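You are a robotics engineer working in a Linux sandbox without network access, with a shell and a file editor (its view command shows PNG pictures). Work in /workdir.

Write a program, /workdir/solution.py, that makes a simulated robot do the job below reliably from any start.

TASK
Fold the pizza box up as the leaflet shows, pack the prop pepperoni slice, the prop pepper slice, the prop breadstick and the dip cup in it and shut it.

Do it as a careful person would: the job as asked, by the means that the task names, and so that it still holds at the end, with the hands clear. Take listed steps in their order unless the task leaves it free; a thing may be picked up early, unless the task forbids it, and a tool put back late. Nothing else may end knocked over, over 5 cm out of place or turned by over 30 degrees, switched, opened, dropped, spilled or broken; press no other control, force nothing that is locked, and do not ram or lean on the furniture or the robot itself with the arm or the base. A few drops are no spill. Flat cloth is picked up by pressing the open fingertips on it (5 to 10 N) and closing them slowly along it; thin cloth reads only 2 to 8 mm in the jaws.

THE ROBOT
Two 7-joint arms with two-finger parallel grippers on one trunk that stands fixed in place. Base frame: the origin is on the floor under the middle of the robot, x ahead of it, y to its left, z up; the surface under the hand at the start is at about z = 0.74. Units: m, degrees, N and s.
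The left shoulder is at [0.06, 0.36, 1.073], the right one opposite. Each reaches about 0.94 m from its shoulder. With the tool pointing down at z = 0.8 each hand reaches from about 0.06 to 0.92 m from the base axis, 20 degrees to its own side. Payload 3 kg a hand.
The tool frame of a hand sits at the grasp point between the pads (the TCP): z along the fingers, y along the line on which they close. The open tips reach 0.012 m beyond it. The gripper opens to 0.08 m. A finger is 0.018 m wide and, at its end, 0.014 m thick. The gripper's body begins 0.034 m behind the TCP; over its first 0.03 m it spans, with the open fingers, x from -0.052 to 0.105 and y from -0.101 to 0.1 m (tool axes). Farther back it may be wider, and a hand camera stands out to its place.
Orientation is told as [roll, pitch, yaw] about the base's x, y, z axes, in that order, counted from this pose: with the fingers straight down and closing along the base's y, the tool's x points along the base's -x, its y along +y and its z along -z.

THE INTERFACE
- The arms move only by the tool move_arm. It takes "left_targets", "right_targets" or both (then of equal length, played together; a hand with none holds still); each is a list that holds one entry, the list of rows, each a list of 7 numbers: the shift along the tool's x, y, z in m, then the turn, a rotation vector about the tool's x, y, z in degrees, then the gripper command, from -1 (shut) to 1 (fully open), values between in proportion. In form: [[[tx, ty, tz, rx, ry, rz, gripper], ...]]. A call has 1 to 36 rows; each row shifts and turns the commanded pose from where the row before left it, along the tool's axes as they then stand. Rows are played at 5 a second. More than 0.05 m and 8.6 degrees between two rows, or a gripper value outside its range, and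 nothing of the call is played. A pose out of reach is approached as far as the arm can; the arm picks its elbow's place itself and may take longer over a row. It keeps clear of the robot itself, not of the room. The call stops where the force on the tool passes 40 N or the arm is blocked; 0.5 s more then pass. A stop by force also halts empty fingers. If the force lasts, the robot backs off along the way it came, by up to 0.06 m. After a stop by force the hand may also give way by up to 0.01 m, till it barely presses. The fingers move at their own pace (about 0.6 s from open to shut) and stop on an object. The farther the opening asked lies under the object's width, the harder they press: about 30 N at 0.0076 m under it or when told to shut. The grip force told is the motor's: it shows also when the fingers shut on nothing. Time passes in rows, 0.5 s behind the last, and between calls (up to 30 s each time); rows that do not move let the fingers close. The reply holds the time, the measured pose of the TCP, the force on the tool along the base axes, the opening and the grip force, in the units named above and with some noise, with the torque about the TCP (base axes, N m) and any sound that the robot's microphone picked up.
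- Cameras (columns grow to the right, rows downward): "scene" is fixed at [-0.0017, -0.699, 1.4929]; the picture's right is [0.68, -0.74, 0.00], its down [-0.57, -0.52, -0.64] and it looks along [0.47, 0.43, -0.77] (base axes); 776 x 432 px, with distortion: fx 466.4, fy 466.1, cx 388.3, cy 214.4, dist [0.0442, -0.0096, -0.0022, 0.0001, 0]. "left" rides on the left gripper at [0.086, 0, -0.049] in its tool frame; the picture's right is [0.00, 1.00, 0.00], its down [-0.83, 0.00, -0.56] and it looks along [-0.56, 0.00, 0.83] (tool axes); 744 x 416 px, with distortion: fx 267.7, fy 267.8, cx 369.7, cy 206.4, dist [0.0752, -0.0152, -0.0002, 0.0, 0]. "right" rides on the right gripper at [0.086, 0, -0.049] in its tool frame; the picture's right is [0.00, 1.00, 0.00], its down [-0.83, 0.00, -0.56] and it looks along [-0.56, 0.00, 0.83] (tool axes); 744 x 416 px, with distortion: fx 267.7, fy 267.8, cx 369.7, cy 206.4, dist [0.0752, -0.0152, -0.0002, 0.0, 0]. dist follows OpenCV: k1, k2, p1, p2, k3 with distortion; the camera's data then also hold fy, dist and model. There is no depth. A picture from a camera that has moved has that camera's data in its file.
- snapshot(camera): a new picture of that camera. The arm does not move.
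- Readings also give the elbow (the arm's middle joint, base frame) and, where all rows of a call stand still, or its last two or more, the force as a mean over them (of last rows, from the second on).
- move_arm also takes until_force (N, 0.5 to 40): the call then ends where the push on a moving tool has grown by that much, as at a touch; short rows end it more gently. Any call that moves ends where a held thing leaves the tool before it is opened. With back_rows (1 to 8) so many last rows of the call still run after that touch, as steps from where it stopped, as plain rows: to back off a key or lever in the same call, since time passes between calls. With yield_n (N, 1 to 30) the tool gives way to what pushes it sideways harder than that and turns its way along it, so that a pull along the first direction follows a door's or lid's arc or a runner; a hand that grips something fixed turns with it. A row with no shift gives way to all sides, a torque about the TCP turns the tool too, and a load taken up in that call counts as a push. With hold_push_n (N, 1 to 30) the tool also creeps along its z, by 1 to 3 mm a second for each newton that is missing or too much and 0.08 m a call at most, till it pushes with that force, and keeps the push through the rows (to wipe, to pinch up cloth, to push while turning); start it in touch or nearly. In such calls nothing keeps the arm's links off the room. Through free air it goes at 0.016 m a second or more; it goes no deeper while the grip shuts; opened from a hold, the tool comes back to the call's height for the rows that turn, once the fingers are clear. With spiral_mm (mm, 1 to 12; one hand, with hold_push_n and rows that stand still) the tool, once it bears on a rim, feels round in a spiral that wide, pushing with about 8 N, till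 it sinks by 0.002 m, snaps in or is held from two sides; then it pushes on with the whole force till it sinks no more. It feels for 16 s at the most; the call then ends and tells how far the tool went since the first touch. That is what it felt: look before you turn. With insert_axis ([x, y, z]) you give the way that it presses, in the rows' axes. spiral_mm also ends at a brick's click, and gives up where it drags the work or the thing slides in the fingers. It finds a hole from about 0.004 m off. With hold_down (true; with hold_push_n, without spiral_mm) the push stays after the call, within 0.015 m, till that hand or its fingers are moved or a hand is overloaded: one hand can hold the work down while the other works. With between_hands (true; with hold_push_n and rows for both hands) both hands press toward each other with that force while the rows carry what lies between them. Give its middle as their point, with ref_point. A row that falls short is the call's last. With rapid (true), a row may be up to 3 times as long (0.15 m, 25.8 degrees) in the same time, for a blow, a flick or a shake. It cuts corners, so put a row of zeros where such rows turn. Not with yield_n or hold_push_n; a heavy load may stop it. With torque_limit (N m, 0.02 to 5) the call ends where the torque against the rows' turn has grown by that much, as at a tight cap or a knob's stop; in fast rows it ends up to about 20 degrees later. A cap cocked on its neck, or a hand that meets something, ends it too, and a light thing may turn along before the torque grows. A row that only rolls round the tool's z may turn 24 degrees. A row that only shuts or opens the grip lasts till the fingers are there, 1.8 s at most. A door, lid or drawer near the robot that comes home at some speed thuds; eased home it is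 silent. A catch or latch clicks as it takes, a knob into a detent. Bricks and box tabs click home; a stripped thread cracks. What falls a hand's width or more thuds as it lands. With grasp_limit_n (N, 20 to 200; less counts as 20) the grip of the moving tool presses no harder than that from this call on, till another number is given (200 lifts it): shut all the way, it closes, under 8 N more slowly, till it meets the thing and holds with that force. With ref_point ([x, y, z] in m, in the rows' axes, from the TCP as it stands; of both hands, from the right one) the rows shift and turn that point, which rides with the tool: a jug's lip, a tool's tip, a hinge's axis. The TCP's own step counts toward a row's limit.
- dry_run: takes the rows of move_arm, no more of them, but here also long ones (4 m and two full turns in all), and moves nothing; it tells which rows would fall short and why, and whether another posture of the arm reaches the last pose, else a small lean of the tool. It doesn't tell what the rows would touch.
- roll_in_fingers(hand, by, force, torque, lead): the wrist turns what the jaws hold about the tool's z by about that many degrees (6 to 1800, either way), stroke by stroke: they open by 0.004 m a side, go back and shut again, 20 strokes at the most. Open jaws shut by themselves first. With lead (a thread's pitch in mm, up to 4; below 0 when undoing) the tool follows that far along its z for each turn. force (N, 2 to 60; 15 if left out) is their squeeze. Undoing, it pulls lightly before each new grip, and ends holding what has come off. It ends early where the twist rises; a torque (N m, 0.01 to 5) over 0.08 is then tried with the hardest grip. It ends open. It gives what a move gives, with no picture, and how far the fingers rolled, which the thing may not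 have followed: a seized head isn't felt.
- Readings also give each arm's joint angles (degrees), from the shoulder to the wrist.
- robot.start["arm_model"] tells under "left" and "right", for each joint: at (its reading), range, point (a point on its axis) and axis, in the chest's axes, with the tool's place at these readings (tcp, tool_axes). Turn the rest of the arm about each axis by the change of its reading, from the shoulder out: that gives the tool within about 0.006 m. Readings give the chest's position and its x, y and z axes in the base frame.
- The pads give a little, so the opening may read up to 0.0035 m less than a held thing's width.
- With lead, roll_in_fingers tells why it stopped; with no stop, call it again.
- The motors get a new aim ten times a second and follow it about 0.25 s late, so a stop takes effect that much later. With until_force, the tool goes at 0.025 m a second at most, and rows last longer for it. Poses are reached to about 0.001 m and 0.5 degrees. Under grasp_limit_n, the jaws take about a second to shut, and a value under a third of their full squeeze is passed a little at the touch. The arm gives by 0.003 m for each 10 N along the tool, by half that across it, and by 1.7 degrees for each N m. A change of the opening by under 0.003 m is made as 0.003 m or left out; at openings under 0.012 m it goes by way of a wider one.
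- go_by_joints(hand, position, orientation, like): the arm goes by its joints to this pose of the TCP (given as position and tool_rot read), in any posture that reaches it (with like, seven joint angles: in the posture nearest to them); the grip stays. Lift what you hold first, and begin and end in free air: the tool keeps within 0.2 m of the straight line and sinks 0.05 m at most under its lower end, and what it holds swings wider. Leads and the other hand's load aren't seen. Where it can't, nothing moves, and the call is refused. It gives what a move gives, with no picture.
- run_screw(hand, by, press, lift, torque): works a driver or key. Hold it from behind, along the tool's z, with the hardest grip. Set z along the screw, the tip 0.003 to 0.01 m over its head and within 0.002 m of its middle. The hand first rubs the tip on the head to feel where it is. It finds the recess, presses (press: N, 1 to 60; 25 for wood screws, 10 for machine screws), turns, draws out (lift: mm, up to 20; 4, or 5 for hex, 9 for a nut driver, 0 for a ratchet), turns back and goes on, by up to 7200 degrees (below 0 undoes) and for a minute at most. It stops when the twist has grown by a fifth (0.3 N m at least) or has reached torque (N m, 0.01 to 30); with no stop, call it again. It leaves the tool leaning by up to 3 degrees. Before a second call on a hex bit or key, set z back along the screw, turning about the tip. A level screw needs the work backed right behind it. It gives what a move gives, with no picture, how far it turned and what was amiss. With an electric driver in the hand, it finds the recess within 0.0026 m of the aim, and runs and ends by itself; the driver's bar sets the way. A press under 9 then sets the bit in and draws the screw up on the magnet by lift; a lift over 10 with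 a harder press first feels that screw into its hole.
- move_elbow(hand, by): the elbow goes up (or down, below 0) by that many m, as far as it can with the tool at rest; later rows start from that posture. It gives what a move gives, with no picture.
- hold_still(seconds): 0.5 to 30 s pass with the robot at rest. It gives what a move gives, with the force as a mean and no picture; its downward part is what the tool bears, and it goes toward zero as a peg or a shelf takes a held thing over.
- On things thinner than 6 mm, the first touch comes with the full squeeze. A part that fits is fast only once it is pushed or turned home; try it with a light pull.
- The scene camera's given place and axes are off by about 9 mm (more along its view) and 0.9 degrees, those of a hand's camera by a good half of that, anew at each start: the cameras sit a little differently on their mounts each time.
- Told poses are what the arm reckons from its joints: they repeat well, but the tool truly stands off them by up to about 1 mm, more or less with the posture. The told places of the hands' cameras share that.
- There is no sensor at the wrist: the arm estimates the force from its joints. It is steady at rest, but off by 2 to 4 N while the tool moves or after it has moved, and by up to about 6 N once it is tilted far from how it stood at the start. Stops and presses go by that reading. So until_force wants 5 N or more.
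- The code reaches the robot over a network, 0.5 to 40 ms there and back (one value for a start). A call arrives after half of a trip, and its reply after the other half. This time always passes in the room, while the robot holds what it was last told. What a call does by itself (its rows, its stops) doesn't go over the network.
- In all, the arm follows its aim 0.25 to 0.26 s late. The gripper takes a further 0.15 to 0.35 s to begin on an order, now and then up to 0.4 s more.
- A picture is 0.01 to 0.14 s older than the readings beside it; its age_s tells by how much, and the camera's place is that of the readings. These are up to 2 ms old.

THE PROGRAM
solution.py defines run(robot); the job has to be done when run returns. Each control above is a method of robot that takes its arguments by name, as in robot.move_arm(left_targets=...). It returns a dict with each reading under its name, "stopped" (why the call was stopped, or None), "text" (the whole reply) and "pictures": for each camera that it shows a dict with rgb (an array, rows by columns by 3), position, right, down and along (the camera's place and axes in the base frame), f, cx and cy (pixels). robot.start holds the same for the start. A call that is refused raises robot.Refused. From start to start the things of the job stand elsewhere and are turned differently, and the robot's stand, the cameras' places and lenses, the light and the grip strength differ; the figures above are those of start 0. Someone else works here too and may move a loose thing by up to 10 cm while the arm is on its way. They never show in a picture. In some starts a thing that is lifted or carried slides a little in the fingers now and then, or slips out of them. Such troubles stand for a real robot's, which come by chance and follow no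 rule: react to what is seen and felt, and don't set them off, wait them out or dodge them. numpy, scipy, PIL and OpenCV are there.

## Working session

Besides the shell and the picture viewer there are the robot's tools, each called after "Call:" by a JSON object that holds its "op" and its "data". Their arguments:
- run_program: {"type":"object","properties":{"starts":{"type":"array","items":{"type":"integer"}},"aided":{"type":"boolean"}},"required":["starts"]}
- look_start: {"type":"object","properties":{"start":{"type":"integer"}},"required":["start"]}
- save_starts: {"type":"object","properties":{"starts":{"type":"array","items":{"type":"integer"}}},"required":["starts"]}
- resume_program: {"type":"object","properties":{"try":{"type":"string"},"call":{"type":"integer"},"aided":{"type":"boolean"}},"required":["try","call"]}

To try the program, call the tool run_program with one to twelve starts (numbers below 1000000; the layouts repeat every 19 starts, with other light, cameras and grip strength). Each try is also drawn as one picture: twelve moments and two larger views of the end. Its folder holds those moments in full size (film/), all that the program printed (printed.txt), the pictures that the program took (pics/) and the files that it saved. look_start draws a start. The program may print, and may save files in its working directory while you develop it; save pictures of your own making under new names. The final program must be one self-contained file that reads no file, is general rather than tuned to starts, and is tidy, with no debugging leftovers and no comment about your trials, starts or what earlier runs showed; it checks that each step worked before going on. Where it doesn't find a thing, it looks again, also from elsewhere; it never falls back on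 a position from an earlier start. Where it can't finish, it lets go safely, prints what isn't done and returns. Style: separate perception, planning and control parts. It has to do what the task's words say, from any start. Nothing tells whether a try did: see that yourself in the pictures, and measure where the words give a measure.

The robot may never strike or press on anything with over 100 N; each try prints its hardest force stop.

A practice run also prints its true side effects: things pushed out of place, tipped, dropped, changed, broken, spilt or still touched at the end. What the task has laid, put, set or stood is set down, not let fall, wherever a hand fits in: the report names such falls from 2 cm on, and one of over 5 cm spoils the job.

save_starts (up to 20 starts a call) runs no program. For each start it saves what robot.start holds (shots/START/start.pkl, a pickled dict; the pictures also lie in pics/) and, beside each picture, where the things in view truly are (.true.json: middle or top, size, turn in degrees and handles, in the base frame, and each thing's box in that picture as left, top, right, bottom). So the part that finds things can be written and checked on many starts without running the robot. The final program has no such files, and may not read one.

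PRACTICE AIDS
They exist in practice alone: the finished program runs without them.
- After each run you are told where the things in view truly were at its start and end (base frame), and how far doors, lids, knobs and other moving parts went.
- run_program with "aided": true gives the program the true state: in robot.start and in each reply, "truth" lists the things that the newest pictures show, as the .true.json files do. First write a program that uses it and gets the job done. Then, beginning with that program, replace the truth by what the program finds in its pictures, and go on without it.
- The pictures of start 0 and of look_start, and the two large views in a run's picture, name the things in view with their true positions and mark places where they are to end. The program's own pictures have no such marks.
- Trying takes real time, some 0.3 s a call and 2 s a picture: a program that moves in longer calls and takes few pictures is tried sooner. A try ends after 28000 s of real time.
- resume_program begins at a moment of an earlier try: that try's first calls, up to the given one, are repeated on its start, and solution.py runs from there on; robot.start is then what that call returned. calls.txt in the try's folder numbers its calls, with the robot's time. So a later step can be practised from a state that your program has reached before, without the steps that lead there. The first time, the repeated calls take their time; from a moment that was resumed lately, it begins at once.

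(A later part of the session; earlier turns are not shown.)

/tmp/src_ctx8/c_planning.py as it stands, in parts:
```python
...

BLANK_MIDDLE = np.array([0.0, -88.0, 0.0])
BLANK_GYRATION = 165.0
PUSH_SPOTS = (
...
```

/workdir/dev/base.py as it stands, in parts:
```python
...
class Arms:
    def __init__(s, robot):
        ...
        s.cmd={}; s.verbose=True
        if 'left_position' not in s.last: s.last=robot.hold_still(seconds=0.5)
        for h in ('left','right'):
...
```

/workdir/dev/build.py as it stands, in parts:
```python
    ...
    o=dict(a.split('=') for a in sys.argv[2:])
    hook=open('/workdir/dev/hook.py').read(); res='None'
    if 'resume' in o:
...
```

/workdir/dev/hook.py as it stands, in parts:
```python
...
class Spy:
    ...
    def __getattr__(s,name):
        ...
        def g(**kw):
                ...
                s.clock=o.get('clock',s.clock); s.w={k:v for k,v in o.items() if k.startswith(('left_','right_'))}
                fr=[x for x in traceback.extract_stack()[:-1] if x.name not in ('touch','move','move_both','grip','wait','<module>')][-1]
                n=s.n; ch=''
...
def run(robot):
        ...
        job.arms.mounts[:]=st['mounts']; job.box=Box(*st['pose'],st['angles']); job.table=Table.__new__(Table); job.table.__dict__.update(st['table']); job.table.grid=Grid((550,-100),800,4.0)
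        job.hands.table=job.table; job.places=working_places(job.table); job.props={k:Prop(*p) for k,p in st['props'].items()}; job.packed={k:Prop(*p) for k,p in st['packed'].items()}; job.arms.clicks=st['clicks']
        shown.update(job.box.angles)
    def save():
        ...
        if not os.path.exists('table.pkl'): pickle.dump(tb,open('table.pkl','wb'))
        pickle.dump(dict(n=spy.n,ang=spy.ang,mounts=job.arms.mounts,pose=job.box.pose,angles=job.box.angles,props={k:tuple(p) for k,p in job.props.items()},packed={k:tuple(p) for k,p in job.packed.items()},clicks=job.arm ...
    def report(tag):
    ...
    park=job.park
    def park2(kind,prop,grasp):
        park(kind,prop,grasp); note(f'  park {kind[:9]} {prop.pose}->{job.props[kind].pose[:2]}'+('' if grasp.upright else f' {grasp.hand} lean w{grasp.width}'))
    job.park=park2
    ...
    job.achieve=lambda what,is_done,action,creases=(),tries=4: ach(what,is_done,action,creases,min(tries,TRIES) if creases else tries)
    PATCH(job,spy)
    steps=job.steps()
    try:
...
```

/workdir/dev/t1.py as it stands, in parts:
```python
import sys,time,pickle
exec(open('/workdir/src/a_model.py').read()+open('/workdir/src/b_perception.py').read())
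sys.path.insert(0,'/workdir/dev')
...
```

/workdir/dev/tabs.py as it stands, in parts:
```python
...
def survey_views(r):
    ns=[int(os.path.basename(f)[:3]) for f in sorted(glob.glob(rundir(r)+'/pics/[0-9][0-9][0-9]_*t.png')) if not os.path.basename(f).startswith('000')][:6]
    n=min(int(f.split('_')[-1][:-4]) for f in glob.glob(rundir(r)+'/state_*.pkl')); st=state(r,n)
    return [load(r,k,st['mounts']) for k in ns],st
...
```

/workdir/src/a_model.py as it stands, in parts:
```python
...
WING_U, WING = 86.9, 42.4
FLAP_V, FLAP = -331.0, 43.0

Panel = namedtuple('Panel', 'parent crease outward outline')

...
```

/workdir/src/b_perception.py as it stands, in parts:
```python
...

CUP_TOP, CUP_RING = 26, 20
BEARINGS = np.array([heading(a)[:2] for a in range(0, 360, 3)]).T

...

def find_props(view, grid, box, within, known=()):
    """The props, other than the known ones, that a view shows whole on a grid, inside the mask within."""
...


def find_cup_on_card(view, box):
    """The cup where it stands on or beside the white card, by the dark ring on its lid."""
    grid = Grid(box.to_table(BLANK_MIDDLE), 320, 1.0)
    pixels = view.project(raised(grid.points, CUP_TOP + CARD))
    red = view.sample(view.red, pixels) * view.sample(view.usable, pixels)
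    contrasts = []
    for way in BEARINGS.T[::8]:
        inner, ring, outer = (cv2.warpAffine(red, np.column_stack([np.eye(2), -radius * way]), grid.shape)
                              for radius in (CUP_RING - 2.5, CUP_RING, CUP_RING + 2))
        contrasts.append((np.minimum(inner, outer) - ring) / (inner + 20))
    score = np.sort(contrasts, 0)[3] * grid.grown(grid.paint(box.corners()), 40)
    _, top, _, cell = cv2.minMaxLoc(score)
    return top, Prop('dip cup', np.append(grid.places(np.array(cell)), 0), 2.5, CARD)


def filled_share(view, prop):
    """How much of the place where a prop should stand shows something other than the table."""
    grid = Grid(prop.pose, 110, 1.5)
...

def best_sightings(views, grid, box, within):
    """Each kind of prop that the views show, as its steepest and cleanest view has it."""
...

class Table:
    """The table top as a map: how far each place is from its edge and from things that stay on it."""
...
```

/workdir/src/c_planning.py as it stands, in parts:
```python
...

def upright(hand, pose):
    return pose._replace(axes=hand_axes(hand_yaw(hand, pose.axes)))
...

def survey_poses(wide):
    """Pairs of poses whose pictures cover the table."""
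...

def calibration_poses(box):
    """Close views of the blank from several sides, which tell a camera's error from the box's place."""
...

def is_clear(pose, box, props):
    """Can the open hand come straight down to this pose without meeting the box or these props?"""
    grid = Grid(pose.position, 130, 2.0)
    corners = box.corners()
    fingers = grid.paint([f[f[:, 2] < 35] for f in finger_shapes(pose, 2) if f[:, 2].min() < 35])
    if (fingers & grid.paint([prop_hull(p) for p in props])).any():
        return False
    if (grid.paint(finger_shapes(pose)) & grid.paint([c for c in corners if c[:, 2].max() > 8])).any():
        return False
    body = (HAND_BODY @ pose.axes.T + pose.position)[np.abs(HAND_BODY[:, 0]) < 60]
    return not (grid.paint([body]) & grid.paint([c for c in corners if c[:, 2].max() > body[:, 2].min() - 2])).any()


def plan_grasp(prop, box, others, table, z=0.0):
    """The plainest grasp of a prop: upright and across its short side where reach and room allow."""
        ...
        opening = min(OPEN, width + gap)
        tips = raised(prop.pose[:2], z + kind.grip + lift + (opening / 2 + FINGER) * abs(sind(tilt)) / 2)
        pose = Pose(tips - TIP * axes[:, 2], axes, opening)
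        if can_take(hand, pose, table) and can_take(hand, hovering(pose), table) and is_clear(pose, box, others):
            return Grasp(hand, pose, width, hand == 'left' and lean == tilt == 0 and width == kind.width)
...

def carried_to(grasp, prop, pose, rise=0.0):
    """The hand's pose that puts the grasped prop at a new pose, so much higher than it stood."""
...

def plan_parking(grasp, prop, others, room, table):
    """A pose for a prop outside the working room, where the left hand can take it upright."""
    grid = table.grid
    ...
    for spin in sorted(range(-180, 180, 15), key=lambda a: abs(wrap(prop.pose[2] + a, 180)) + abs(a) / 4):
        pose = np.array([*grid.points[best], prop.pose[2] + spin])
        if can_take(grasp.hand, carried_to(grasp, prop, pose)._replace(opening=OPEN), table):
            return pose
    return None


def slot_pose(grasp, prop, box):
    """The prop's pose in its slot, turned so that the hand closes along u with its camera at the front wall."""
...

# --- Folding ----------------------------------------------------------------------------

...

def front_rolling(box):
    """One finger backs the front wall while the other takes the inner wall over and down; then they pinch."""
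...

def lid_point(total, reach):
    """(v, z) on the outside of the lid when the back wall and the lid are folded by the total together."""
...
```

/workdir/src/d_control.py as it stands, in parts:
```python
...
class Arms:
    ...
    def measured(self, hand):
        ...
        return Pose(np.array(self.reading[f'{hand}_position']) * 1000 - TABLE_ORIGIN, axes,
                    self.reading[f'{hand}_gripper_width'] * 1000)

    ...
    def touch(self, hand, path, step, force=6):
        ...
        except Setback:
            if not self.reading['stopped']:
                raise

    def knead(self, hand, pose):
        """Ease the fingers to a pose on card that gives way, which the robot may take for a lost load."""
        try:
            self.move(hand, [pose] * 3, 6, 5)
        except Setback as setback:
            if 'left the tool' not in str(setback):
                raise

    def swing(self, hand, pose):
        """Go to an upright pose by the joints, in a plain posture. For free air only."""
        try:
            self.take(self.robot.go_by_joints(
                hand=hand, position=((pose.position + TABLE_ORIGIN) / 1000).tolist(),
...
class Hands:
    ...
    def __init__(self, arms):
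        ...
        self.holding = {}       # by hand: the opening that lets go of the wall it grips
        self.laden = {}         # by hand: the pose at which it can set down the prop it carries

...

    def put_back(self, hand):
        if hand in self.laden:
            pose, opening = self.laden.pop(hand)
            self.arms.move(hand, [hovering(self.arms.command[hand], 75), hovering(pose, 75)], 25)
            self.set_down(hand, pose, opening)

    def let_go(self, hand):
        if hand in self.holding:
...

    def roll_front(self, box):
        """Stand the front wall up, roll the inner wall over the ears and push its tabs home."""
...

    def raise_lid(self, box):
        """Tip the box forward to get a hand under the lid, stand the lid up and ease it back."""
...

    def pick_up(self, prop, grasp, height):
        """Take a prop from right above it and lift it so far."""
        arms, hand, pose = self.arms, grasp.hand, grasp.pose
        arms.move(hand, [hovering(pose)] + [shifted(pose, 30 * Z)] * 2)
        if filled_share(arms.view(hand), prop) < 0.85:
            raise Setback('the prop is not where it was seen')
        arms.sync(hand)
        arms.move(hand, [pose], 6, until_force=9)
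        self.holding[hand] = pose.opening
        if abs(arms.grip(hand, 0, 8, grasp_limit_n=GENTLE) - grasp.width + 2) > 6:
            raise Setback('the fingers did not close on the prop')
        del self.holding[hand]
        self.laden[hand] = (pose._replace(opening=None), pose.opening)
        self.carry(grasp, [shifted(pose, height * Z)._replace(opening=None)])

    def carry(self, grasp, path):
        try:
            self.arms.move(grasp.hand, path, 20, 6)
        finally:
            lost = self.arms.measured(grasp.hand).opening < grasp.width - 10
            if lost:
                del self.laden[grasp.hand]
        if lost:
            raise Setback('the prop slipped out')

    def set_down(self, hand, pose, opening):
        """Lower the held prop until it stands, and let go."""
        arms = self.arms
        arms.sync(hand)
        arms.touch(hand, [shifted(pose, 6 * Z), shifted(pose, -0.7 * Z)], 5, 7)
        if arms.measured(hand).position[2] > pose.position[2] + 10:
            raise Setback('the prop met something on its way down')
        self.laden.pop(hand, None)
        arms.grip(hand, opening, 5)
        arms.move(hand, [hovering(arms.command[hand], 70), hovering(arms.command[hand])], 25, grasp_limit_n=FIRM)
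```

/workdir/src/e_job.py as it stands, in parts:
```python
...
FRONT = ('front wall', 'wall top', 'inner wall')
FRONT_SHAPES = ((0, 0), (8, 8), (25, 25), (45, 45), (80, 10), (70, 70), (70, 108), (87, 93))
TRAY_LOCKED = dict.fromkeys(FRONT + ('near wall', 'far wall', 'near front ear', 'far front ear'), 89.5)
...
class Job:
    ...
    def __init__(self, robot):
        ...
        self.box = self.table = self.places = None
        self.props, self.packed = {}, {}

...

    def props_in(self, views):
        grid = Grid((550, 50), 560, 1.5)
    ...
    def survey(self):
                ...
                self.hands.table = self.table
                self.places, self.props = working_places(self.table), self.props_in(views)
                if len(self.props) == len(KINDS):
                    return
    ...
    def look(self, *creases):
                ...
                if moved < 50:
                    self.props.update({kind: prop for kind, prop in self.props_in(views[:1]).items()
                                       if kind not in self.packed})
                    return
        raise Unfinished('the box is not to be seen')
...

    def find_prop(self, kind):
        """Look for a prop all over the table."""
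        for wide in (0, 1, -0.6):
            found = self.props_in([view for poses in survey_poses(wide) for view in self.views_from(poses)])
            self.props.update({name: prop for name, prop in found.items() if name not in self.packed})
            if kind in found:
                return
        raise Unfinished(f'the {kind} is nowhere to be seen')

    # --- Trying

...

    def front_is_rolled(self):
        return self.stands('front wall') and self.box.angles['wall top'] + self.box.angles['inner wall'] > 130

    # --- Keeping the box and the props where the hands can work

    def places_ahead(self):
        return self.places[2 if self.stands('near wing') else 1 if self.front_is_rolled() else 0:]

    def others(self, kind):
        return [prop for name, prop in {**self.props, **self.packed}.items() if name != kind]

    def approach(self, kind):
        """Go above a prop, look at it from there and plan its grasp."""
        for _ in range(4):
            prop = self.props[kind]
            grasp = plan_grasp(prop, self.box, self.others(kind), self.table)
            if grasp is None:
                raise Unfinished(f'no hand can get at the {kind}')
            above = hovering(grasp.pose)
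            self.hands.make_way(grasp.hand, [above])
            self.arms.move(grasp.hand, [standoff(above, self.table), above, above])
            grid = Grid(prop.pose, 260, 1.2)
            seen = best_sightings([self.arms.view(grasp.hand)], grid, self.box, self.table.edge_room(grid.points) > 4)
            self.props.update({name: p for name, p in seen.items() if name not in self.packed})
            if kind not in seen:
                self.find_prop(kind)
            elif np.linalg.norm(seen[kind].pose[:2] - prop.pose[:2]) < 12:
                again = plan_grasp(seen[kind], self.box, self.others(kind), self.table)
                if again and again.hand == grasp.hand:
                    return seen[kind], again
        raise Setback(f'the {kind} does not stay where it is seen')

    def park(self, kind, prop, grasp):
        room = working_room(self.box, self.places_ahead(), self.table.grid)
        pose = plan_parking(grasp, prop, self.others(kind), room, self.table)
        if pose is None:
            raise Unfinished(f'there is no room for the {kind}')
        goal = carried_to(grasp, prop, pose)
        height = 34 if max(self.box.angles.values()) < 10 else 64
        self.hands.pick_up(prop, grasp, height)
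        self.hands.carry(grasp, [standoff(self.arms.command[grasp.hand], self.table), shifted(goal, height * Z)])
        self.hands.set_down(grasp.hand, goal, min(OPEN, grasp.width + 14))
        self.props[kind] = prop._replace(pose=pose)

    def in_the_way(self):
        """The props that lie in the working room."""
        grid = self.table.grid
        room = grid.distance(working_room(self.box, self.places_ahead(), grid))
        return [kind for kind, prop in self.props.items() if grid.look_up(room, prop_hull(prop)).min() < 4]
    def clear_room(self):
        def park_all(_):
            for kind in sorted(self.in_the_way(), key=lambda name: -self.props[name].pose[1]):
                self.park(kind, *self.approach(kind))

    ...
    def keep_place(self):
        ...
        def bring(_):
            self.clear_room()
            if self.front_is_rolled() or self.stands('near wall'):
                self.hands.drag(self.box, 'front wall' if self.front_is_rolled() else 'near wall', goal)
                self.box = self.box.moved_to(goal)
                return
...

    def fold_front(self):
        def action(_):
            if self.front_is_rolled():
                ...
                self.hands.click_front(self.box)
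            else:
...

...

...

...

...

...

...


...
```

```bash
cd /workdir && python - <<'E'
def sub(f,a,b,n=1):
    s=open(f).read(); assert s.count(a)>=1,(f,a); assert n is None or s.count(a)==n,(f,a,s.count(a)); open(f,'w').write(s.replace(a,b))
sub('src/c_planning.py','BLANK_MIDDLE = np.array([0.0, -88.0, 0.0])\n','')
sub('src/a_model.py',"FLAP_V, FLAP = -331.0, 43.0\n","FLAP_V, FLAP = -331.0, 43.0\nBLANK_MIDDLE = np.array([0.0, -88.0, 0.0])\n")
E
cat > dev/t_inbox.py <<'E'
import sys,time; sys.path.insert(0,'/workdir/dev')
from ov import *
from multiprocessing import Pool
cv2.setNumThreads(1)
def one(k):
    out=[]; r=f'080:{k}'; d=rundir(r); log=pickle.load(open(d+'/truth.pkl','rb'))
    sts=sorted(int(f.split('_')[-1][:-4]) for f in glob.glob(d+'/state_*.pkl'))
    pics=sorted(int(f.split('/')[-1].split('_')[0]) for f in glob.glob(d+'/pics/*.png'))[3:]
    T={}; fp=0
    for (n,cam,truth,w),p in zip(log,pics):
        for t in truth:
            nm=t['name'].replace('prop ','')
            if nm in KINDS: T[nm]=Prop(nm,np.array([*(np.array(t['centre'][:2])*1000),t.get('yaw',0)]),0,CARD); T[nm+'z']=t['centre'][2]*1000-740
        if n<sts[2]: continue
        st=state(r,max(s for s in sts if s<=n)); box=st['box']
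        if st['step']>7: break
        if n%5 and st['step']<7: continue
        v=load(r,p,st['mounts'],w[cam+'_gripper_width']*1000)
        ins=[T[x] for x in KINDS if x in T and box.holds(T[x]) and T[x+'z']<20]
        t0=time.time(); sc,cup=find_cup_on_card(v,box); dt=time.time()-t0
        e=np.linalg.norm(cup.pose[:2]-T['dip cup'].pose[:2])
        if e>8: fp=max(fp,sc)
        if st['step']==7 and ins and cam=='left' and w['left_position'][2]>0.86 and np.linalg.norm(v.position[:2]-box.origin[:2])<260:
            g=Grid(box.origin,200,1.2); last=ins[-1]
            ps=find_props(v,g,box,np.ones(g.shape,bool),ins[:-1])
            if last.kind=='dip cup': out.append(f'{k} #{n} z{v.position[2]:.0f} cup score {sc:.3f} err {cup.pose[:2]-last.pose[:2]} {dt:.2f}s others {[p.kind for p in ps]}')
            else: out.append(f'{k} #{n} z{v.position[2]:.0f} {last.kind[:10]}: '+' ; '.join(f'{p.kind[:10]} {p.pose[:2]-T[p.kind].pose[:2]} {wrap(p.pose[2]-T[p.kind].pose[2],90):.0f} m{p.misfit:.1f}' for p in ps if box.holds(p)))
    out.append(f'{k} false {fp:.3f}'); return out
for o in Pool(7).map(one,(4,5,6,7,11,12,13)): print('\n'.join(o))
E
python dev/t_inbox.py
```

```text
4 #684 z190 pepperoni : pepperoni  [-0.4 -1. ] -1 m0.7
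4 #691 z289 pepperoni : pepperoni  [ 1.1 -0.7] -0 m0.4
4 #695 z191 pepperoni : 
4 #715 z190 pepper sli: pepper sli [-0.3  2.1] -1 m1.6
4 #722 z289 pepper sli: pepper sli [1.2 0.9] -1 m1.0
4 #746 z190 breadstick: breadstick [-0.6 -0.9] 0 m0.8
4 #753 z289 breadstick: breadstick [-0.8  1.3] 1 m0.8
4 #777 z190 cup score 0.276 err [-0.7  0. ] 0.68s others []
4 #784 z287 cup score 0.149 err [-0.7  1. ] 0.61s others []
4 false 0.001
5 #808 z191 pepperoni : 
5 #815 z289 pepperoni : pepperoni  [ 0.3 -1.8] -0 m0.4
5 #839 z189 pepper sli: pepper sli [-1.2  0.8] -1 m1.6
5 #846 z288 pepper sli: pepper sli [-0.2 -0. ] -1 m0.9
5 #850 z189 pepper sli: pepper sli [ 0.6 -2.3] -2 m2.9
5 #870 z189 breadstick: breadstick [ 0.1 -2.1] -0 m0.8
5 #877 z287 breadstick: breadstick [-1. -1.] 0 m0.8
5 #883 z191 breadstick: 
5 #903 z189 cup score 0.217 err [-0.4 -1.2] 0.35s others []
5 #912 z287 cup score 0.054 err [-0.4 -0.2] 0.30s others []
5 false 0.004
6 #955 z190 pepperoni : 
6 #962 z290 pepperoni : pepperoni  [ 1.2 -2.8] 0 m0.4
6 #981 z378 pepperoni : pepperoni  [ 1.2 -2.4] 0 m0.4
6 #993 z379 pepperoni : pepperoni  [-1.3 -3.8] 0 m1.2
6 #1001 z379 pepperoni : pepperoni  [-1.1 -2.1] 0 m0.8
6 #1020 z379 pepperoni : pepperoni  [ 1.3 -2.4] -0 m0.4
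6 #1032 z379 pepperoni : pepperoni  [-1.8 -4.4] 1 m1.4
6 #1040 z379 pepperoni : pepperoni  [-1.5 -2.1] 0 m0.8
6 #1059 z379 pepperoni : pepperoni  [ 0.9 -2.2] 0 m0.4
6 #1071 z379 pepperoni : pepperoni  [-1.8 -4.1] 0 m1.3
6 #1079 z379 pepperoni : pepperoni  [-1.2 -2.3] 0 m0.9
6 #1098 z378 pepperoni : pepperoni  [ 1. -2.] 0 m0.4
6 #1110 z379 pepperoni : pepperoni  [-1.9 -4.2] 0 m1.4
6 #1118 z378 pepperoni : pepperoni  [-1.5 -2.2] 0 m0.8
6 #1136 z288 pepperoni : pepperoni  [ 1.5 -3. ] 0 m0.4
6 #1155 z378 pepperoni : pepperoni  [ 1.2 -2.3] 0 m0.4
6 #1167 z378 pepperoni : pepperoni  [-1.6 -4. ] -0 m1.4
6 #1175 z379 pepperoni : pepperoni  [-1.3 -2.2] 0 m0.8
6 #1194 z378 pepperoni : pepperoni  [ 0.9 -2.2] 0 m0.4
6 #1206 z378 pepperoni : pepperoni  [-1.5 -4. ] 0 m1.4
6 #1214 z378 pepperoni : pepperoni  [-1.5 -2. ] 0 m0.8
6 #1238 z143 pepperoni : 
6 #1247 z286 pepperoni : pepperoni  [ 1.7 -3.2] 0 m0.4
6 #1275 z288 pepperoni : pepperoni  [ 1.2 -2.8] 0 m0.4
6 #1299 z190 pepper sli: pepper sli [-0.5  1.4] -0 m1.7
6 #1306 z290 pepper sli: pepper sli [ 0.3 -0.3] -0 m1.1
6 #1330 z190 breadstick: breadstick [ 1.  -2.9] -0 m1.1
6 #1337 z288 breadstick: breadstick [-0.1 -1.8] 1 m1.0
6 #1341 z190 breadstick: 
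6 #1359 z288 breadstick: breadstick [-0.3 -1.8] 1 m1.0
6 #1363 z191 breadstick: 
6 #1370 z379 breadstick: breadstick [-0.3 -1.8] 1 m1.0
6 #1380 z378 breadstick: breadstick [-0.1 -1.1] -0 m1.5
6 #1388 z379 breadstick: breadstick [-0.1 -0.7] -1 m1.1
6 #1424 z378 breadstick: breadstick [ 0.7 -2.3] 0 m0.9
6 #1434 z378 breadstick: breadstick [ 0.3 -2.5] -0 m1.6
6 #1442 z378 breadstick: breadstick [-0.2 -1.3] -1 m0.6
6 #1448 z173 breadstick: 
6 #1468 z175 breadstick: 
6 #1479 z289 breadstick: breadstick [-0.2 -1.7] 1 m1.0
6 #1485 z191 breadstick: 
6 #1505 z191 cup score 0.244 err [ 0.7 -0.8] 0.18s others []
6 #1512 z289 cup score 0.064 err [ 0.7 -1.8] 0.17s others []
6 false 0.002
7 #667 z188 pepperoni : pepperoni  [-1.3 -0.6] -0 m0.7
7 #676 z286 pepperoni : pepperoni  [ 0.7 -1.4] 0 m0.4
7 #680 z188 pepperoni : 
7 #700 z187 pepper sli: pepper sli [-0.4  1.8] 0 m1.3
7 #709 z286 pepper sli: pepper sli [1.  0.5] -0 m1.0
7 #713 z188 pepper sli: pepper sli [ 3.2 -6.9] -3 m3.9
7 #733 z188 breadstick: breadstick [ 0.2 -0.4] 1 m0.8
7 #740 z287 breadstick: breadstick [ 0.4 -0.2] 1 m0.8
7 #764 z188 cup score 0.305 err [-0.8  1.1] 0.63s others []
7 #773 z286 cup score 0.121 err [-0.8  0.1] 0.57s others []
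7 false 0.022
11 #714 z188 pepperoni : 
11 #721 z285 pepperoni : pepperoni  [-0.7 -1.9] -0 m0.6
11 #745 z188 pepper sli: pepper sli [-1.4  1.1] -0 m1.7
11 #754 z286 pepper sli: pepper sli [-0.5 -0.6] -0 m0.9
11 #780 z188 breadstick: breadstick [-0.7 -2.8] 1 m1.3
11 #787 z288 breadstick: breadstick [-1.6 -1.5] 1 m1.0
11 #811 z188 cup score 0.123 err [-1.3 -0.6] 0.31s others []
11 #820 z286 cup score 0.018 err [-1.3 -0.6] 0.20s others []
11 false 0.002
12 #851 z188 pepperoni : 
12 #858 z287 pepperoni : pepperoni  [ 0.7 -4.2] 0 m0.5
12 #882 z188 pepper sli: pepper sli [-2.5  3.2] 0 m2.0
12 #889 z286 pepper sli: pepper sli [0.5 0. ] -0 m1.7
12 #913 z188 breadstick: breadstick [-1.2 -1.4] -0 m0.8
12 #922 z286 breadstick: breadstick [ 0.2 -3.5] 0 m0.9
12 #926 z189 breadstick: 
12 #946 z189 cup score 0.084 err [-1.  0.] 0.61s others []
12 #953 z288 cup score 0.035 err [-1. -3.] 0.62s others []
12 false 0.003
13 #745 z191 pepperoni : 
13 #752 z289 pepperoni : pepperoni  [ 2.9 -0.8] 0 m0.6
13 #776 z189 pepper sli: pepper sli [0.2 2.1] -0 m1.2
13 #783 z288 pepper sli: pepper sli [1.5 1.3] -0 m1.1
13 #807 z189 breadstick: breadstick [ 0.6 -0.3] 0 m0.8
13 #814 z289 breadstick: breadstick [1. 0.] 1 m0.9
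13 #820 z190 breadstick: 
13 #840 z190 cup score 0.301 err [0.6 0.6] 0.35s others []
13 #847 z289 cup score 0.184 err [0.6 0.6] 0.35s others []
13 false 0.002
```

```bash
cd /workdir && cat > dev/t_ring.py <<'E'
import sys,time; sys.path.insert(0,'/workdir/dev')
from ov import *
from multiprocessing import Pool
cv2.setNumThreads(1)
VAR=[(20,2.5,2,0),(20,3.5,2,0),(20,3.5,2.5,0),(19.5,3.5,2.5,0),(19,3.5,3,0),(20,3.5,2.5,1),(19.5,3.5,2.5,1),(19.5,3.5,3,1)]
def score(view,box,R,a,b,mode):
    grid = Grid(box.origin, 130, 1.0)
    pixels = view.project(raised(grid.points, CUP_TOP + CARD))
    red = view.sample(view.red, pixels) * view.sample(view.usable, pixels)
    c=[]
    for way in BEARINGS.T[::8]:
        i,r,o=(cv2.warpAffine(red, np.column_stack([np.eye(2), -x * way]), grid.shape) for x in (R-a,R,R+b))
        c.append((np.minimum(i,o)-r)/(i+20) if mode==0 else np.minimum(i-r,(i+o)/2-r)/(i+20))
    s=np.sort(c,0)[3]; return s,grid
def one(k):
    out=[]; r=f'080:{k}'; d=rundir(r); log=pickle.load(open(d+'/truth.pkl','rb'))
    sts=sorted(int(f.split('_')[-1][:-4]) for f in glob.glob(d+'/state_*.pkl'))
    pics=sorted(int(f.split('/')[-1].split('_')[0]) for f in glob.glob(d+'/pics/*.png'))[3:]
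    T={}; fp=np.zeros(len(VAR))
    for (n,cam,truth,w),p in zip(log,pics):
        for t in truth:
            if t['name']=='dip cup': cup=np.array(t['centre'])*1000-TABLE_ORIGIN
        if n<sts[2]: continue
        st=state(r,max(s for s in sts if s<=n)); box=st['box']
        if st['step']>7: break
        if n%3 and st['step']<7: continue
        v=load(r,p,st['mounts'],w[cam+'_gripper_width']*1000)
        inn=box.holds(Prop('dip cup',cup)); res=[]
        if inn and cup[2]>20 or cam!='left': continue
        for j,var in enumerate(VAR):
            s,g=score(v,box,*var); near=np.linalg.norm(g.points-cup[:2],axis=2)<8
            fp[j]=max(fp[j],s[~near].max()); res.append(s[near].max() if near.any() else 0)
        if inn: out.append(f'{k} z{v.position[2]:.0f} '+' '.join(f'{x:.3f}' for x in res))
    out.append(f'{k} false '+' '.join(f'{x:.3f}' for x in fp)); return out
for o in Pool(7).map(one,(4,5,6,7,11,12,13)): print('\n'.join(o))
E
python dev/t_ring.py
```

```text
4 z190 0.239 0.231 0.095 0.348 0.263 0.198 0.371 0.327
4 z287 0.140 0.127 0.127 0.171 0.147 0.179 0.229 0.206
4 false 0.000 0.000 0.000 0.005 0.002 0.058 0.049 0.043
5 z189 0.105 0.094 -0.028 0.244 0.181 0.105 0.284 0.237
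5 z287 0.084 0.123 0.101 0.155 0.123 0.128 0.165 0.162
5 false 0.000 0.001 0.002 0.001 0.003 0.062 0.060 0.057
6 z191 0.212 0.209 0.097 0.255 0.260 0.164 0.282 0.222
6 z289 0.039 0.094 0.084 0.112 0.110 0.109 0.170 0.148
6 false 0.001 0.002 0.003 0.003 0.003 0.049 0.054 0.059
7 z188 0.288 0.276 0.161 0.345 0.262 0.252 0.384 0.298
7 z286 0.125 0.134 0.077 0.213 0.157 0.129 0.218 0.201
7 false 0.004 0.006 0.006 0.012 0.009 0.083 0.075 0.087
11 z188 0.147 0.139 0.044 0.198 0.160 0.148 0.220 0.190
11 z286 0.023 0.022 -0.001 0.016 0.003 0.077 0.091 0.082
11 false 0.000 0.000 0.000 0.001 0.001 0.047 0.043 0.033
12 z189 0.137 0.125 0.026 0.167 0.166 0.119 0.204 0.150
12 z288 0.029 0.031 0.032 0.039 0.018 0.091 0.103 0.106
12 false 0.000 0.001 0.003 0.001 0.001 0.051 0.047 0.036
13 z190 0.253 0.232 0.142 0.358 0.295 0.200 0.400 0.330
13 z289 0.237 0.228 0.173 0.272 0.213 0.255 0.319 0.295
13 false 0.001 0.004 0.004 0.020 0.019 0.040 0.052 0.058
```

```bash
cd /workdir && python - <<'E'
def sub(f,a,b,n=1):
    s=open(f).read(); assert s.count(a)>=1,(f,a); assert n is None or s.count(a)==n,(f,a,s.count(a)); open(f,'w').write(s.replace(a,b))
def cut(f,a,b,new):
    s=open(f).read(); i=s.index(a); j=s.index(b,i) if b else len(s); open(f,'w').write(s[:i]+new+s[j:])
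A,B,C,D,J=['src/'+x+'.py' for x in ('a_model','b_perception','c_planning','d_control','e_job')]
# --- perception
cut(B,'def find_cup_on_card','def filled_share','''def find_cup_on_card(view, box):
    """The cup, in a list, where it stands on or beside the white card: by the dark ring on its lid."""
    grid = Grid(box.to_table(BLANK_MIDDLE), 320, 1.0)
    pixels = view.project(raised(grid.points, CUP_TOP + CARD))
    red = view.sample(view.red, pixels) * view.sample(view.usable, pixels)
    contrasts = []
    for way in BEARINGS.T[::8]:
        inner, ring, outer = (cv2.warpAffine(red, np.column_stack([np.eye(2), -radius * way]), grid.shape)
                              for radius in (CUP_RING - 3.5, CUP_RING, CUP_RING + 2.5))
        contrasts.append((np.minimum(inner, outer) - ring) / (inner + 20))
    card = grid.paint(box.corners())
    _, contrast, _, cell = cv2.minMaxLoc(np.sort(contrasts, 0)[3] * grid.grown(card, 40))
    cup = Prop('dip cup', np.append(grid.places(np.array(cell)), 0), 2.5, CARD * card[cell[::-1]])
    return [cup] if contrast > 0.04 else []


''')
sub(B,'CUP_TOP, CUP_RING = 26, 20\n','CUP_TOP, CUP_RING = 26, 19.5\n')
cut(B,'def best_sightings','class Table','''def best_sightings(views, grid, box, within, known=()):
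    """Each kind of prop that the views show, as its steepest and cleanest view has it."""
    found = [(view, find_props(view, grid, box, within, known)) for view in views]
    if not any(prop.kind == 'dip cup' for _, props in found for prop in props):
        found += [(view, find_cup_on_card(view, box)) for view in views]
    sightings = [(np.linalg.norm(view.position[:2] - prop.pose[:2]) + 150 * prop.misfit, prop)
                 for view, props in found for prop in props]
    best = {}
    for _, prop in sorted(sightings, key=lambda sighting: sighting[0]):
        if all(np.linalg.norm(prop.pose[:2] - other.pose[:2]) > 25 for other in [*best.values(), *known]):
            best.setdefault(prop.kind, prop)
    return best


''')
# --- planning
sub(C,'''def upright(hand, pose):''','''def drawn_back(pose):
    """The pose at hovering height from which the fingers point at this one."""
    rise = hovering(pose).position[2] - pose.position[2]
    return shifted(pose, pose.axes[:, 2] * rise / pose.axes[2, 2])


def upright(hand, pose):''')
cut(C,'def is_clear','def plan_grasp','''def is_clear(pose, box, props):
    """Can the open hand come straight down to this pose without meeting the box or these props?"""
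    grid = Grid(pose.position, 130, 2.0)
    corners = box.corners()
    fingers = grid.paint([f[f[:, 2] < 35] for f in finger_shapes(pose, 2) if f[:, 2].min() < 35])
    if (fingers & grid.paint([prop_hull(p) for p in props])).any():
        return False
    if (grid.paint(finger_shapes(pose, -3)) & grid.paint([c for c in corners if c[:, 2].max() > 8])).any():
        return False
    body = (HAND_BODY @ pose.axes.T + pose.position)[np.abs(HAND_BODY[:, 0]) < 60]
    return not (grid.paint([body]) & grid.paint([c for c in corners if c[:, 2].max() > body[:, 2].min() - 2])).any()


''')
sub(C,"def plan_grasp(prop, box, others, table, z=0.0):","def plan_grasp(prop, box, others, table):")
sub(C,"raised(prop.pose[:2], z + kind.grip","raised(prop.pose[:2], prop.z + kind.grip")
sub(C,"if can_take(hand, pose, table) and can_take(hand, hovering(pose), table) and is_clear(pose, box, others):",
      "if all(can_take(hand, p, table) for p in (pose, hovering(pose))) and is_clear(pose, box, others):")
cut(C,'def carried_to','def plan_parking','''def carried_to(grasp, prop, goal):
    """The hand's pose that puts the grasped prop where goal has it."""
    spin = turn(Z, goal.pose[2] - prop.pose[2])
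    offset = grasp.pose.position - raised(prop.pose[:2], prop.z)
    return Pose(raised(goal.pose[:2], goal.z) + spin @ offset, spin @ grasp.pose.axes, None)


''')
sub(C,'''"""A pose for a prop outside the working room, where the left hand can take it upright."""''','''"""The prop at a place outside the working room, where the left hand can take it upright."""''')
sub(C,'''        pose = np.array([*grid.points[best], prop.pose[2] + spin])
        if can_take(grasp.hand, carried_to(grasp, prop, pose)._replace(opening=OPEN), table):
            return pose
''','''        goal = Prop(prop.kind, np.array([*grid.points[best], prop.pose[2] + spin]))
        if can_take(grasp.hand, carried_to(grasp, prop, goal)._replace(opening=OPEN), table):
            return goal
''')
cut(C,'def slot_pose','# --- Folding ---','''def plan_packing(grasp, prop, box, others):
    """The prop in its slot or at the nearest free place, turned so that the hand closes along u."""
    kind, grid = KINDS[prop.kind], Grid(box.origin, 130, 1.0)
    yaw = prop.pose[2] + box.pose[2] - 90 - hand_yaw('left', grasp.pose.axes)
    taken = grid.grown(grid.paint([prop_hull(p) for p in others]), 2)
    room = SIDE_U - 25 - kind.width / 2, END_V - 12 - kind.length / 2
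    places = [kind.slot + np.array([u, v]) for u in range(-100, 101, 4) for v in range(-100, 101, 4)]
    for place in sorted((p for p in places if np.all(np.abs(p) < room)), key=lambda p: np.linalg.norm(p - kind.slot)):
        goal = Prop(prop.kind, np.array([*box.to_table(raised(place, 0))[:2], yaw]), z=CARD)
        fingers = finger_shapes(carried_to(grasp, prop, goal)._replace(opening=grasp.width))
        if not (taken & grid.paint([prop_hull(goal)] + [f[f[:, 2] < 35] for f in fingers])).any():
            return goal
    return None


''')
cut(C,'def front_rolling','def lid_point','''def front_righting(box):
    """The outer finger stands up a front wall that has sprung back with its inner wall curled over."""
    return [front_pad(box, v, z, lean, 70) for v, z, lean in (
        (165, 110, 35), (165, 33, 35), (140, 33, 45), (120, 32, 45), (100, 33, 45))]


def front_rolling(box):
    """One finger backs the front wall while the other takes the inner wall over, then down to it."""
    over = [(120, 46, 45, 45), (110, 45, 45, 45), (99.5, 45, 45, 45), (99, 44, 30, 42)]
    down = [(99, 42, 15, 38), (99, 40, 0, 35), (99, 30, 0, 30), (99, 22, 0, 30), (99, 14, 0, 27), (99, 13, 0, 23),
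            (99, 15, 0, 23), (98.5, 15, 0, 19), (98.5, 15, 0, 15)]
    return [front_pad(box, *p) for p in over], [front_pad(box, *p) for p in down]


def astride_front(box, z, opening=None, v=93.0):
    """The left hand over the doubled front wall, closing across it."""
    return on_box(box, (0, v, z), hand_axes(0), opening)


''')
# --- control
cut(D,'    def knead','    def swing','''    def knead(self, hand, pose):
        """Ease the fingers to a pose on card that gives way, which the robot may take for a lost load."""
        try:
            self.move(hand, [pose] * 3, 6, 5)
        except Setback:
            if not self.lost_load():
                raise

    def lost_load(self):
        return 'left the tool' in str(self.reading['stopped'])

''')
sub(D,'''            if not self.reading['stopped']:
                raise
''','''            if not self.reading['stopped'] or self.lost_load():
                raise
''')
cut(D,'    def roll_front','    def raise_lid','''    def fold_front(self, box, state):
        """Take the front wall on from its state (flat, curled or rolled) until its tabs are home."""
        arms = self.arms
        self.line_up(box, {'left': front_back(box, 115, HOVER, 0), 'right': wall_grip(box, 'near wall')})
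        _, grip = self.take_wall(box, 'near wall')
        over, down = front_rolling(box)
        if state == 'flat':
            self.raise_front(box, grip)
            for pose in over:
                arms.move('left', [pose], 6, 5)
        elif state == 'curled':
            path = front_righting(box)
            arms.move('left', path[:2])
            arms.move('left', path[2:] + [front_pad(box, 99, 37, 30, 52)], 6, 5)
        else:
            down = [astride_front(box, 18, 32)]
            arms.move('left', [astride_front(box, z, 32) for z in (HOVER, 60)])
        self.holding['left'] = 32
        for pose in down:
            arms.knead('left', pose)
        self.click_front(box)
        self.let_go('right')
        arms.lift('right')

    def raise_front(self, box, grip):
        """Tip the tray by the right hand's grip, get the left under the inner wall and stand the wall up."""
        arms = self.arms
        arms.move('right', [pitched(box, grip, -END_V, angle) for angle in (3, 6, 9, 11, 13)])
        arms.move('left', [front_back(box, v, z, 25) for v, z in ((235, 110), (222, 34), (187, 34))])
        arms.move('right', [pitched(box, grip, -END_V, angle) for angle in (11, 9, 7, 5, 3, 1.5, 0)])
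        up, opening = front_raising(box)
        arms.move('left', up, 10)
        arms.move('left', opening)

    def click_front(self, box):
        """Pinch the doubled wall, slide down it, which draws the tabs into their slots, and press its top."""
        arms = self.arms
        for z in (15, 18, 21, 24):
            arms.knead('left', astride_front(box, z, 0, 92.5))
            arms.wait(1.5)
            if z > 15 and arms.measured('left').opening < 11:
                break
        else:
            raise Setback('the inner wall does not come to the front wall')
        arms.grip('left', 0, grasp_limit_n=GENTLE)
        pinch, clicks = arms.command['left'], arms.clicks
        for depth in range(3, 22, 3):
            arms.move('left', [shifted(pinch, -depth * Z)] * 2, 1)
            if arms.clicks > clicks + 1 or arms.support('left') > 27:
                break
        arms.move('left', [shifted(arms.measured('left'), -Z)._replace(opening=None)])
        self.let_go('left')
        arms.move('left', [astride_front(box, 80)] + [astride_front(box, z, 0, 90) for z in (80, 80, 80, 60)])
        arms.sync('left')
        arms.move('left', [astride_front(box, 46, v=90)] * 2, 1.5)
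        arms.lift('left')

''')
cut(D,'    def pick_up',None,'''    def pick_up(self, prop, grasp, height):
        """Take a prop from above it and lift it so far."""
        arms, hand, pose = self.arms, grasp.hand, grasp.pose
        arms.move(hand, [drawn_back(pose)] + [shifted(pose, (30 + 15 * prop.z) * Z)] * 2)
        if filled_share(arms.view(hand), prop) < 0.85:
            raise Setback('the prop is not where it was seen')
        arms.sync(hand)
        arms.move(hand, [pose], 6, until_force=9)
        self.holding[hand] = pose.opening
        if abs(arms.grip(hand, 0, 8, grasp_limit_n=GENTLE) - grasp.width + 2) > 6:
            raise Setback('the fingers did not close on the prop')
        del self.holding[hand]
        self.laden[hand] = grasp
        self.carry(hand, [shifted(pose, height * Z)._replace(opening=None)])

    def carry(self, hand, path, step=20):
        """Move with a prop; in short steps, only until it meets something."""
        arms = self.arms
        try:
            if step < 10:
                arms.touch(hand, path, step, 7)
            else:
                arms.move(hand, path, step, 6)
        finally:
            if arms.lost_load() or arms.measured(hand).opening < self.laden[hand].width - 10:
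                self.holding[hand] = self.laden.pop(hand).pose.opening
        if hand not in self.laden:
            raise Setback('the prop slipped out')

    def set_down(self, hand, pose, opening):
        """Lower the held prop until it stands, and let go."""
        arms = self.arms
        arms.sync(hand)
        self.carry(hand, [shifted(pose, 6 * Z), shifted(pose, -0.7 * Z)], 5)
        if arms.measured(hand).position[2] > pose.position[2] + 12:
            raise Setback('the prop met something on its way down')
        del self.laden[hand]
        arms.grip(hand, opening, 5)
        arms.move(hand, [hovering(arms.command[hand], 70), hovering(arms.command[hand])], 25, grasp_limit_n=FIRM)
''')
cut(D,'    def put_back','    def let_go','''    def put_back(self, hand):
        if hand in self.laden:
            pose = self.laden[hand].pose
            self.carry(hand, [hovering(p, 75)._replace(opening=None) for p in (self.arms.command[hand], pose)])
            self.set_down(hand, pose._replace(opening=None), pose.opening)

''')
sub(D,"# by hand: the pose at which it can set down the prop it carries","# by hand: the grasp with which it took the prop it carries")
# --- job
sub(J,"self.props, self.packed = {}, {}","self.props, self.packed, self.in_sight = {}, set(), set()")
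cut(J,'    def props_in','    def survey','''    def notice(self, views, grid=Grid((550, 50), 560, 1.5)):
        """Take note of the props not yet packed that the views show, and return their kinds."""
        seen = best_sightings(views, grid, self.box, self.table.edge_room(grid.points) > 4,
                              [self.props[kind] for kind in self.packed])
        seen = {kind: prop for kind, prop in seen.items() if kind not in self.packed}
        self.props.update(seen)
        self.in_sight.update(seen)
        return seen

''')
sub(J,'''                self.places, self.props = working_places(self.table), self.props_in(views)
                if len(self.props) == len(KINDS):''','''                self.places = working_places(self.table)
                if len(self.notice(views)) == len(KINDS):''')
sub(J,'''                    self.props.update({kind: prop for kind, prop in self.props_in(views[:1]).items()
                                       if kind not in self.packed})
''','''                    self.notice(views[:1])
''')
cut(J,'    def find_prop','    # --- Trying','''    def find_prop(self, kind):
        """Look for a prop in the tray, then all over the table."""
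        for rounds in [[tray_view(self.box)]] + [survey_poses(wide) for wide in (0, 1, -0.6)]:
            if kind in self.notice([view for poses in rounds for view in self.views_from(poses)]):
                return
        raise Unfinished(f'the {kind} is nowhere to be seen')

''')
sub(C,'''def calibration_poses''','''def tray_view(box):
    return {**viewing_poses(box), 'left': on_box(box, (0, 0, HOVER), hand_axes(-90), OPEN)}


def calibration_poses''')
cut(J,'    def others','    def in_the_way','''    def others(self, kind):
        return [prop for name, prop in self.props.items() if name != kind]

    def grasp_for(self, kind):
        return plan_grasp(self.props[kind], self.box, self.others(kind), self.table)

    def approach(self, kind):
        """Go above a prop, look at it from there and return its grasp."""
        for _ in range(4):
            place, grasp = self.props[kind].pose[:2], self.grasp_for(kind)
            if grasp is None:
                self.find_prop(kind)
                continue
            above = drawn_back(grasp.pose)
            self.hands.make_way(grasp.hand, [above])
            self.arms.move(grasp.hand, [standoff(above, self.table), above, above])
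            if kind not in self.notice([self.arms.view(grasp.hand)], Grid(place, 260, 1.2)):
                self.find_prop(kind)
            elif np.linalg.norm(self.props[kind].pose[:2] - place) < 12:
                again = self.grasp_for(kind)
                if again and again.hand == grasp.hand:
                    return again
        raise Setback(f'no hand can get at the {kind}')

    def move_prop(self, grasp, goal, opening):
        prop, hand = self.props[goal.kind], grasp.hand
        pose = carried_to(grasp, prop, goal)
        height = 34 if max(self.box.angles.values()) < 10 else 64
        self.hands.pick_up(prop, grasp, height - prop.z)
        self.hands.carry(hand, [standoff(self.arms.command[hand], self.table), shifted(pose, (height - goal.z) * Z)])
        self.hands.set_down(hand, pose, min(OPEN, opening))
        self.props[goal.kind] = goal
        self.in_sight.discard(goal.kind)

    def park(self, kind, grasp):
        room = working_room(self.box, self.places_ahead(), self.table.grid)
        goal = plan_parking(grasp, self.props[kind], self.others(kind), room, self.table)
        if goal is None:
            raise Unfinished(f'there is no room for the {kind}')
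        self.move_prop(grasp, goal, grasp.width + 14)

''')
sub(J,"self.park(kind, *self.approach(kind))","self.park(kind, self.approach(kind))")
cut(J,'    def fold_front','    def fold_lid_rim','''    def fold_front(self):
        def action(_):
            self.keep_place() if not self.front_is_rolled() else None
            self.hands.fold_front(self.box, self.front_state())
            self.box = self.box.folded(TRAY_LOCKED)
            presses.append(self.arms.clicks)

        presses = []
        self.achieve('lock the front wall', lambda: self.front_is_rolled() and (self.arms.clicks > 1 or len(presses) > 2),
                     action, ['near wall', 'far wall', 'front wall'], tries=6)

''')
cut(J,'    def front_is_rolled','    # --- Keeping','''    def front_state(self):
        curl = self.box.angles['wall top'] + self.box.angles['inner wall']
        if curl > 130 and self.stands('front wall'):
            return 'rolled'
        return 'curled' if curl > 60 and self.box.angles['front wall'] > 30 else 'flat'

''')
s=open(J).read()
s=s.replace('''            self.keep_place() if not self.front_is_rolled() else None
''','''            if self.front_state() != 'rolled':
                self.keep_place()
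''').replace('''        presses = []
        self.achieve('lock the front wall', lambda: self.front_is_rolled() and (self.arms.clicks > 1 or len(presses) > 2),
                     action, ['near wall', 'far wall', 'front wall'], tries=6)
''','''        def is_locked():
            return self.front_state() == 'rolled' and (self.arms.clicks >= 2 or len(presses) >= 3)

        presses = []
        self.achieve('lock the front wall', is_locked, action, ['near wall', 'far wall', 'front wall'], tries=6)
''').replace("1 if self.front_is_rolled() else 0:]","1 if self.front_state() == 'rolled' else 0:]").replace('''            if self.front_is_rolled() or self.stands('near wall'):
                self.hands.drag(self.box, 'front wall' if self.front_is_rolled() else 'near wall', goal)
''','''            if self.stands('near wall'):
                self.hands.drag(self.box, 'front wall' if self.front_state() == 'rolled' else 'near wall', goal)
''').replace("(45, 45), (80, 10), (70, 70)","(45, 45), (80, 10), (55, 50), (32, 72), (70, 70)")
open(J,'w').write(s)
cut(J,'    def pack(self)','    def shut(self)','''    def pack(self):
        for kind in KINDS:
            self.put_in(kind)
            self.packed.add(kind)

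    def put_in(self, kind):
        """Set a prop down in the tray. One that has fallen in is set down anew if a hand can get at it."""
        def is_in():
            return kind in self.in_sight and self.box.holds(self.props[kind]) and (laid or not self.grasp_for(kind))

        def action(_):
            grasp = self.approach(kind)
            if not grasp.upright:
                self.park(kind, grasp)
                return
            goal = plan_packing(grasp, self.props[kind], self.box, self.others(kind))
            if goal is None:
                raise Unfinished(f'there is no room in the tray for the {kind}')
            self.move_prop(grasp, goal, grasp.width + 6)
            laid.append(goal)
            self.notice([self.arms.view(grasp.hand)], Grid(self.box.origin, 200, 1.2))

        laid = []
        self.achieve(f'pack the {kind}', is_in, action, tries=6)

''')
# --- hook
H='dev/hook.py'
sub(H,"job.packed={k:Prop(*p) for k,p in st['packed'].items()}; ","job.packed=set(st['packed']); job.props.update({k:Prop(*p,CARD) for k,p in st['packed'].items()} if isinstance(st['packed'],dict) else {}); ")
sub(H,"packed={k:tuple(p) for k,p in job.packed.items()}","packed=set(job.packed)")
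sub(H,'''    def park2(kind,prop,grasp):
        park(kind,prop,grasp);''','''    def park2(kind,grasp):
        prop=job.props[kind]; park(kind,grasp);''')
sub(H,"('touch','move','move_both','grip','wait','<module>')","('touch','move','move_both','grip','wait','knead','<module>')")
sub(J,'''        for kind in KINDS:
            self.put_in(kind)''','''        for kind in KINDS:
            self.put_in(kind)''')
sub(H,"    PATCH(job,spy)\n","    pi=job.put_in; job.put_in=lambda k: None if k in job.packed else pi(k)\n    PATCH(job,spy)\n")
E
grep -n "front_is_rolled\|props_in\|slot_pose" src/*.py; grep -n "'stopped'\]" src/*.py; grep -h "left the tool" runs/080_start0/calls.txt | head -2 | cut -c1-300; python dev/build.py dev stop=4 resume=080:0:676
```

```text
src/d_control.py:67:            if self.reading['stopped'] or 'out of reach' in self.reading['text']:
src/d_control.py:69:                raise Setback(self.reading['stopped'] or 'a pose was out of reach')
src/d_control.py:88:            if not self.reading['stopped'] or self.lost_load():
src/d_control.py:100:        return 'left the tool' in str(self.reading['stopped'])
080_start0 676 step 4
1994 lines
```

```bash
cd /workdir && sed -i 's/self.holding\[hand\] = self.laden.pop(hand).pose.opening/self.holding[hand] = min(OPEN, self.laden.pop(hand).width + 6)/' src/d_control.py && python dev/build.py dev stop=4 resume=080:0:676 && sed -n '674,678p' runs/080_start0/calls.txt | cut -c1-150
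```

```text
080_start0 676 step 4
1994 lines
674 636.1 s dry_run
675 636.1 s snapshot
676 636.1 s snapshot
677 640.5 s move_arm
678 640.5 s dry_run
```

Call:
{"op": "resume_program", "data": {"try": "080_start0", "call": 676, "aided": true}}

```text
start 0: the program ran to its end; ended at 1038 s after 480 calls; force stops 0; side effects: none; picture: runs/081_start0/film.png
truly, at the start (base frame, m): pizza box middle [0.456, -0.199, 0.741], turned 151.0 degrees; prop pepperoni slice middle [0.454, 0.226, 0.751], turned 161.0 degrees; pizza box inside top [0.455, -0.2, 0.743], turned 151.0 degrees; prop pepper slice middle [0.678, 0.07, 0.751], turned 87.0 degrees; prop breadstick middle [0.653, 0.163, 0.751], turned 122.0 degrees; dip cup middle [0.371, 0.108, 0.753], turned -60.0 degrees; pizza box left front ear middle [0.618, -0.15, 0.741], turned to -0.0 degrees (shut 90.0, open 0.0); pizza box left side middle [0.558, -0.256, 0.741], turned to 0.0 degrees (shut 90.0, open 0.0); pizza box front wall middle [0.516, -0.092, 0.741], turned to -0.0 degrees (shut 90.0, open 0.0); pizza box wall top middle [0.53, -0.067, 0.741], turned to -0.0 degrees (shut 90.0, open 0.0); pizza box inner wall middle [0.544, -0.043, 0.741], turned to 0.0 degrees (shut 90.0, open 0.0); leaflet middle [0.853, -0.268, 0.873], turned -86.0 degrees; pizza box left back ear middle [0.498, -0.362, 0.741], turned to 0.0 degrees (shut 90.0, open 0.0); pizza box back wall middle [0.395, -0.305, 0.741], turned to -0.0 degrees (shut 90.0, open 0.0); pizza box right front ear middle [0.414, -0.035, 0.741], turned to -0.0 degrees (shut 90.0, open 0.0); pizza box right side middle [0.353, -0.141, 0.741], turned to 0.0 degrees (shut 90.0, open 0.0)
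truly, at the end (base frame, m): pizza box middle [0.483, -0.071, 0.741], turned 179.0 degrees; prop pepperoni slice middle [0.312, 0.224, 0.751], turned 175.0 degrees; pizza box inside top [0.483, -0.073, 0.743], turned 179.0 degrees; prop pepper slice middle [0.678, 0.07, 0.751], turned 87.0 degrees; prop breadstick middle [0.682, 0.195, 0.751], turned 168.0 degrees; dip cup middle [0.266, 0.123, 0.753], turned -60.0 degrees; pizza box inner wall middle [0.485, 0.037, 0.797], turned to 72.1 degrees (shut 90.0, open 0.0); pizza box wall top middle [0.485, 0.059, 0.783], turned to 34.6 degrees (shut 90.0, open 0.0); pizza box right lid wing middle [0.372, -0.312, 0.742], turned to 1.1 degrees (shut 90.0, open 0.0); pizza box lid middle [0.479, -0.311, 0.741], turned to -0.0 degrees (shut 90.0, open 0.0); pizza box right front ear middle [0.42, 0.024, 0.769], turned to 87.5 degrees (shut 90.0, open 0.0); pizza box right back ear middle [0.416, -0.164, 0.769], turned to 89.5 degrees (shut 90.0, open 0.0); pizza box front wall middle [0.485, 0.042, 0.761], turned to 48.4 degrees (shut 90.0, open 0.0); pizza box lid flap middle [0.477, -0.423, 0.742], turned to 0.0 degrees (shut 90.0, open 0.0); pizza box back wall middle [0.481, -0.194, 0.741], turned to 0.0 degrees (shut 90.0, open 0.0); pizza box left back ear middle [0.547, -0.166, 0.77], turned to 88.7 degrees (shut 90.0, open 0.0)
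truly, parts that move: pizza box left front ear turns from 90 (shut) to 0 (open) degrees: -0 at the start, -11.6 to 145.9 on the way, 86.5 at the end; pizza box left side turns from 90 (shut) to 0 (open) degrees: 0 at the start, -0.1 to 140.2 on the way, 83.5 at the end; pizza box front wall turns from 90 (shut) to 0 (open) degrees: -0 at the start, -0 to 91.2 on the way, 48.4 at the end; pizza box wall top turns from 90 (shut) to 0 (open) degrees: -0 at the start, -0 to 61.3 on the way, 34.6 at the end; pizza box inner wall turns from 90 (shut) to 0 (open) degrees: 0 at the start, -0.1 to 123.1 on the way, 72.1 at the end; pizza box left back ear turns from 90 (shut) to 0 (open) degrees: 0 at the start, -11.5 to 150.2 on the way, 88.7 at the end; pizza box back wall turns from 90 (shut) to 0 (open) degrees: -0 at the start, -0.9 to 12.1 on the way, 0 at the end; pizza box right front ear turns from 90 (shut) to 0 (open) degrees: -0 at the start, -18.5 to 147.6 on the way, 87.5 at the end
STOPPED fold the front wall : could not lock the front wall
clicks 0 cpu 22 real 933s
```

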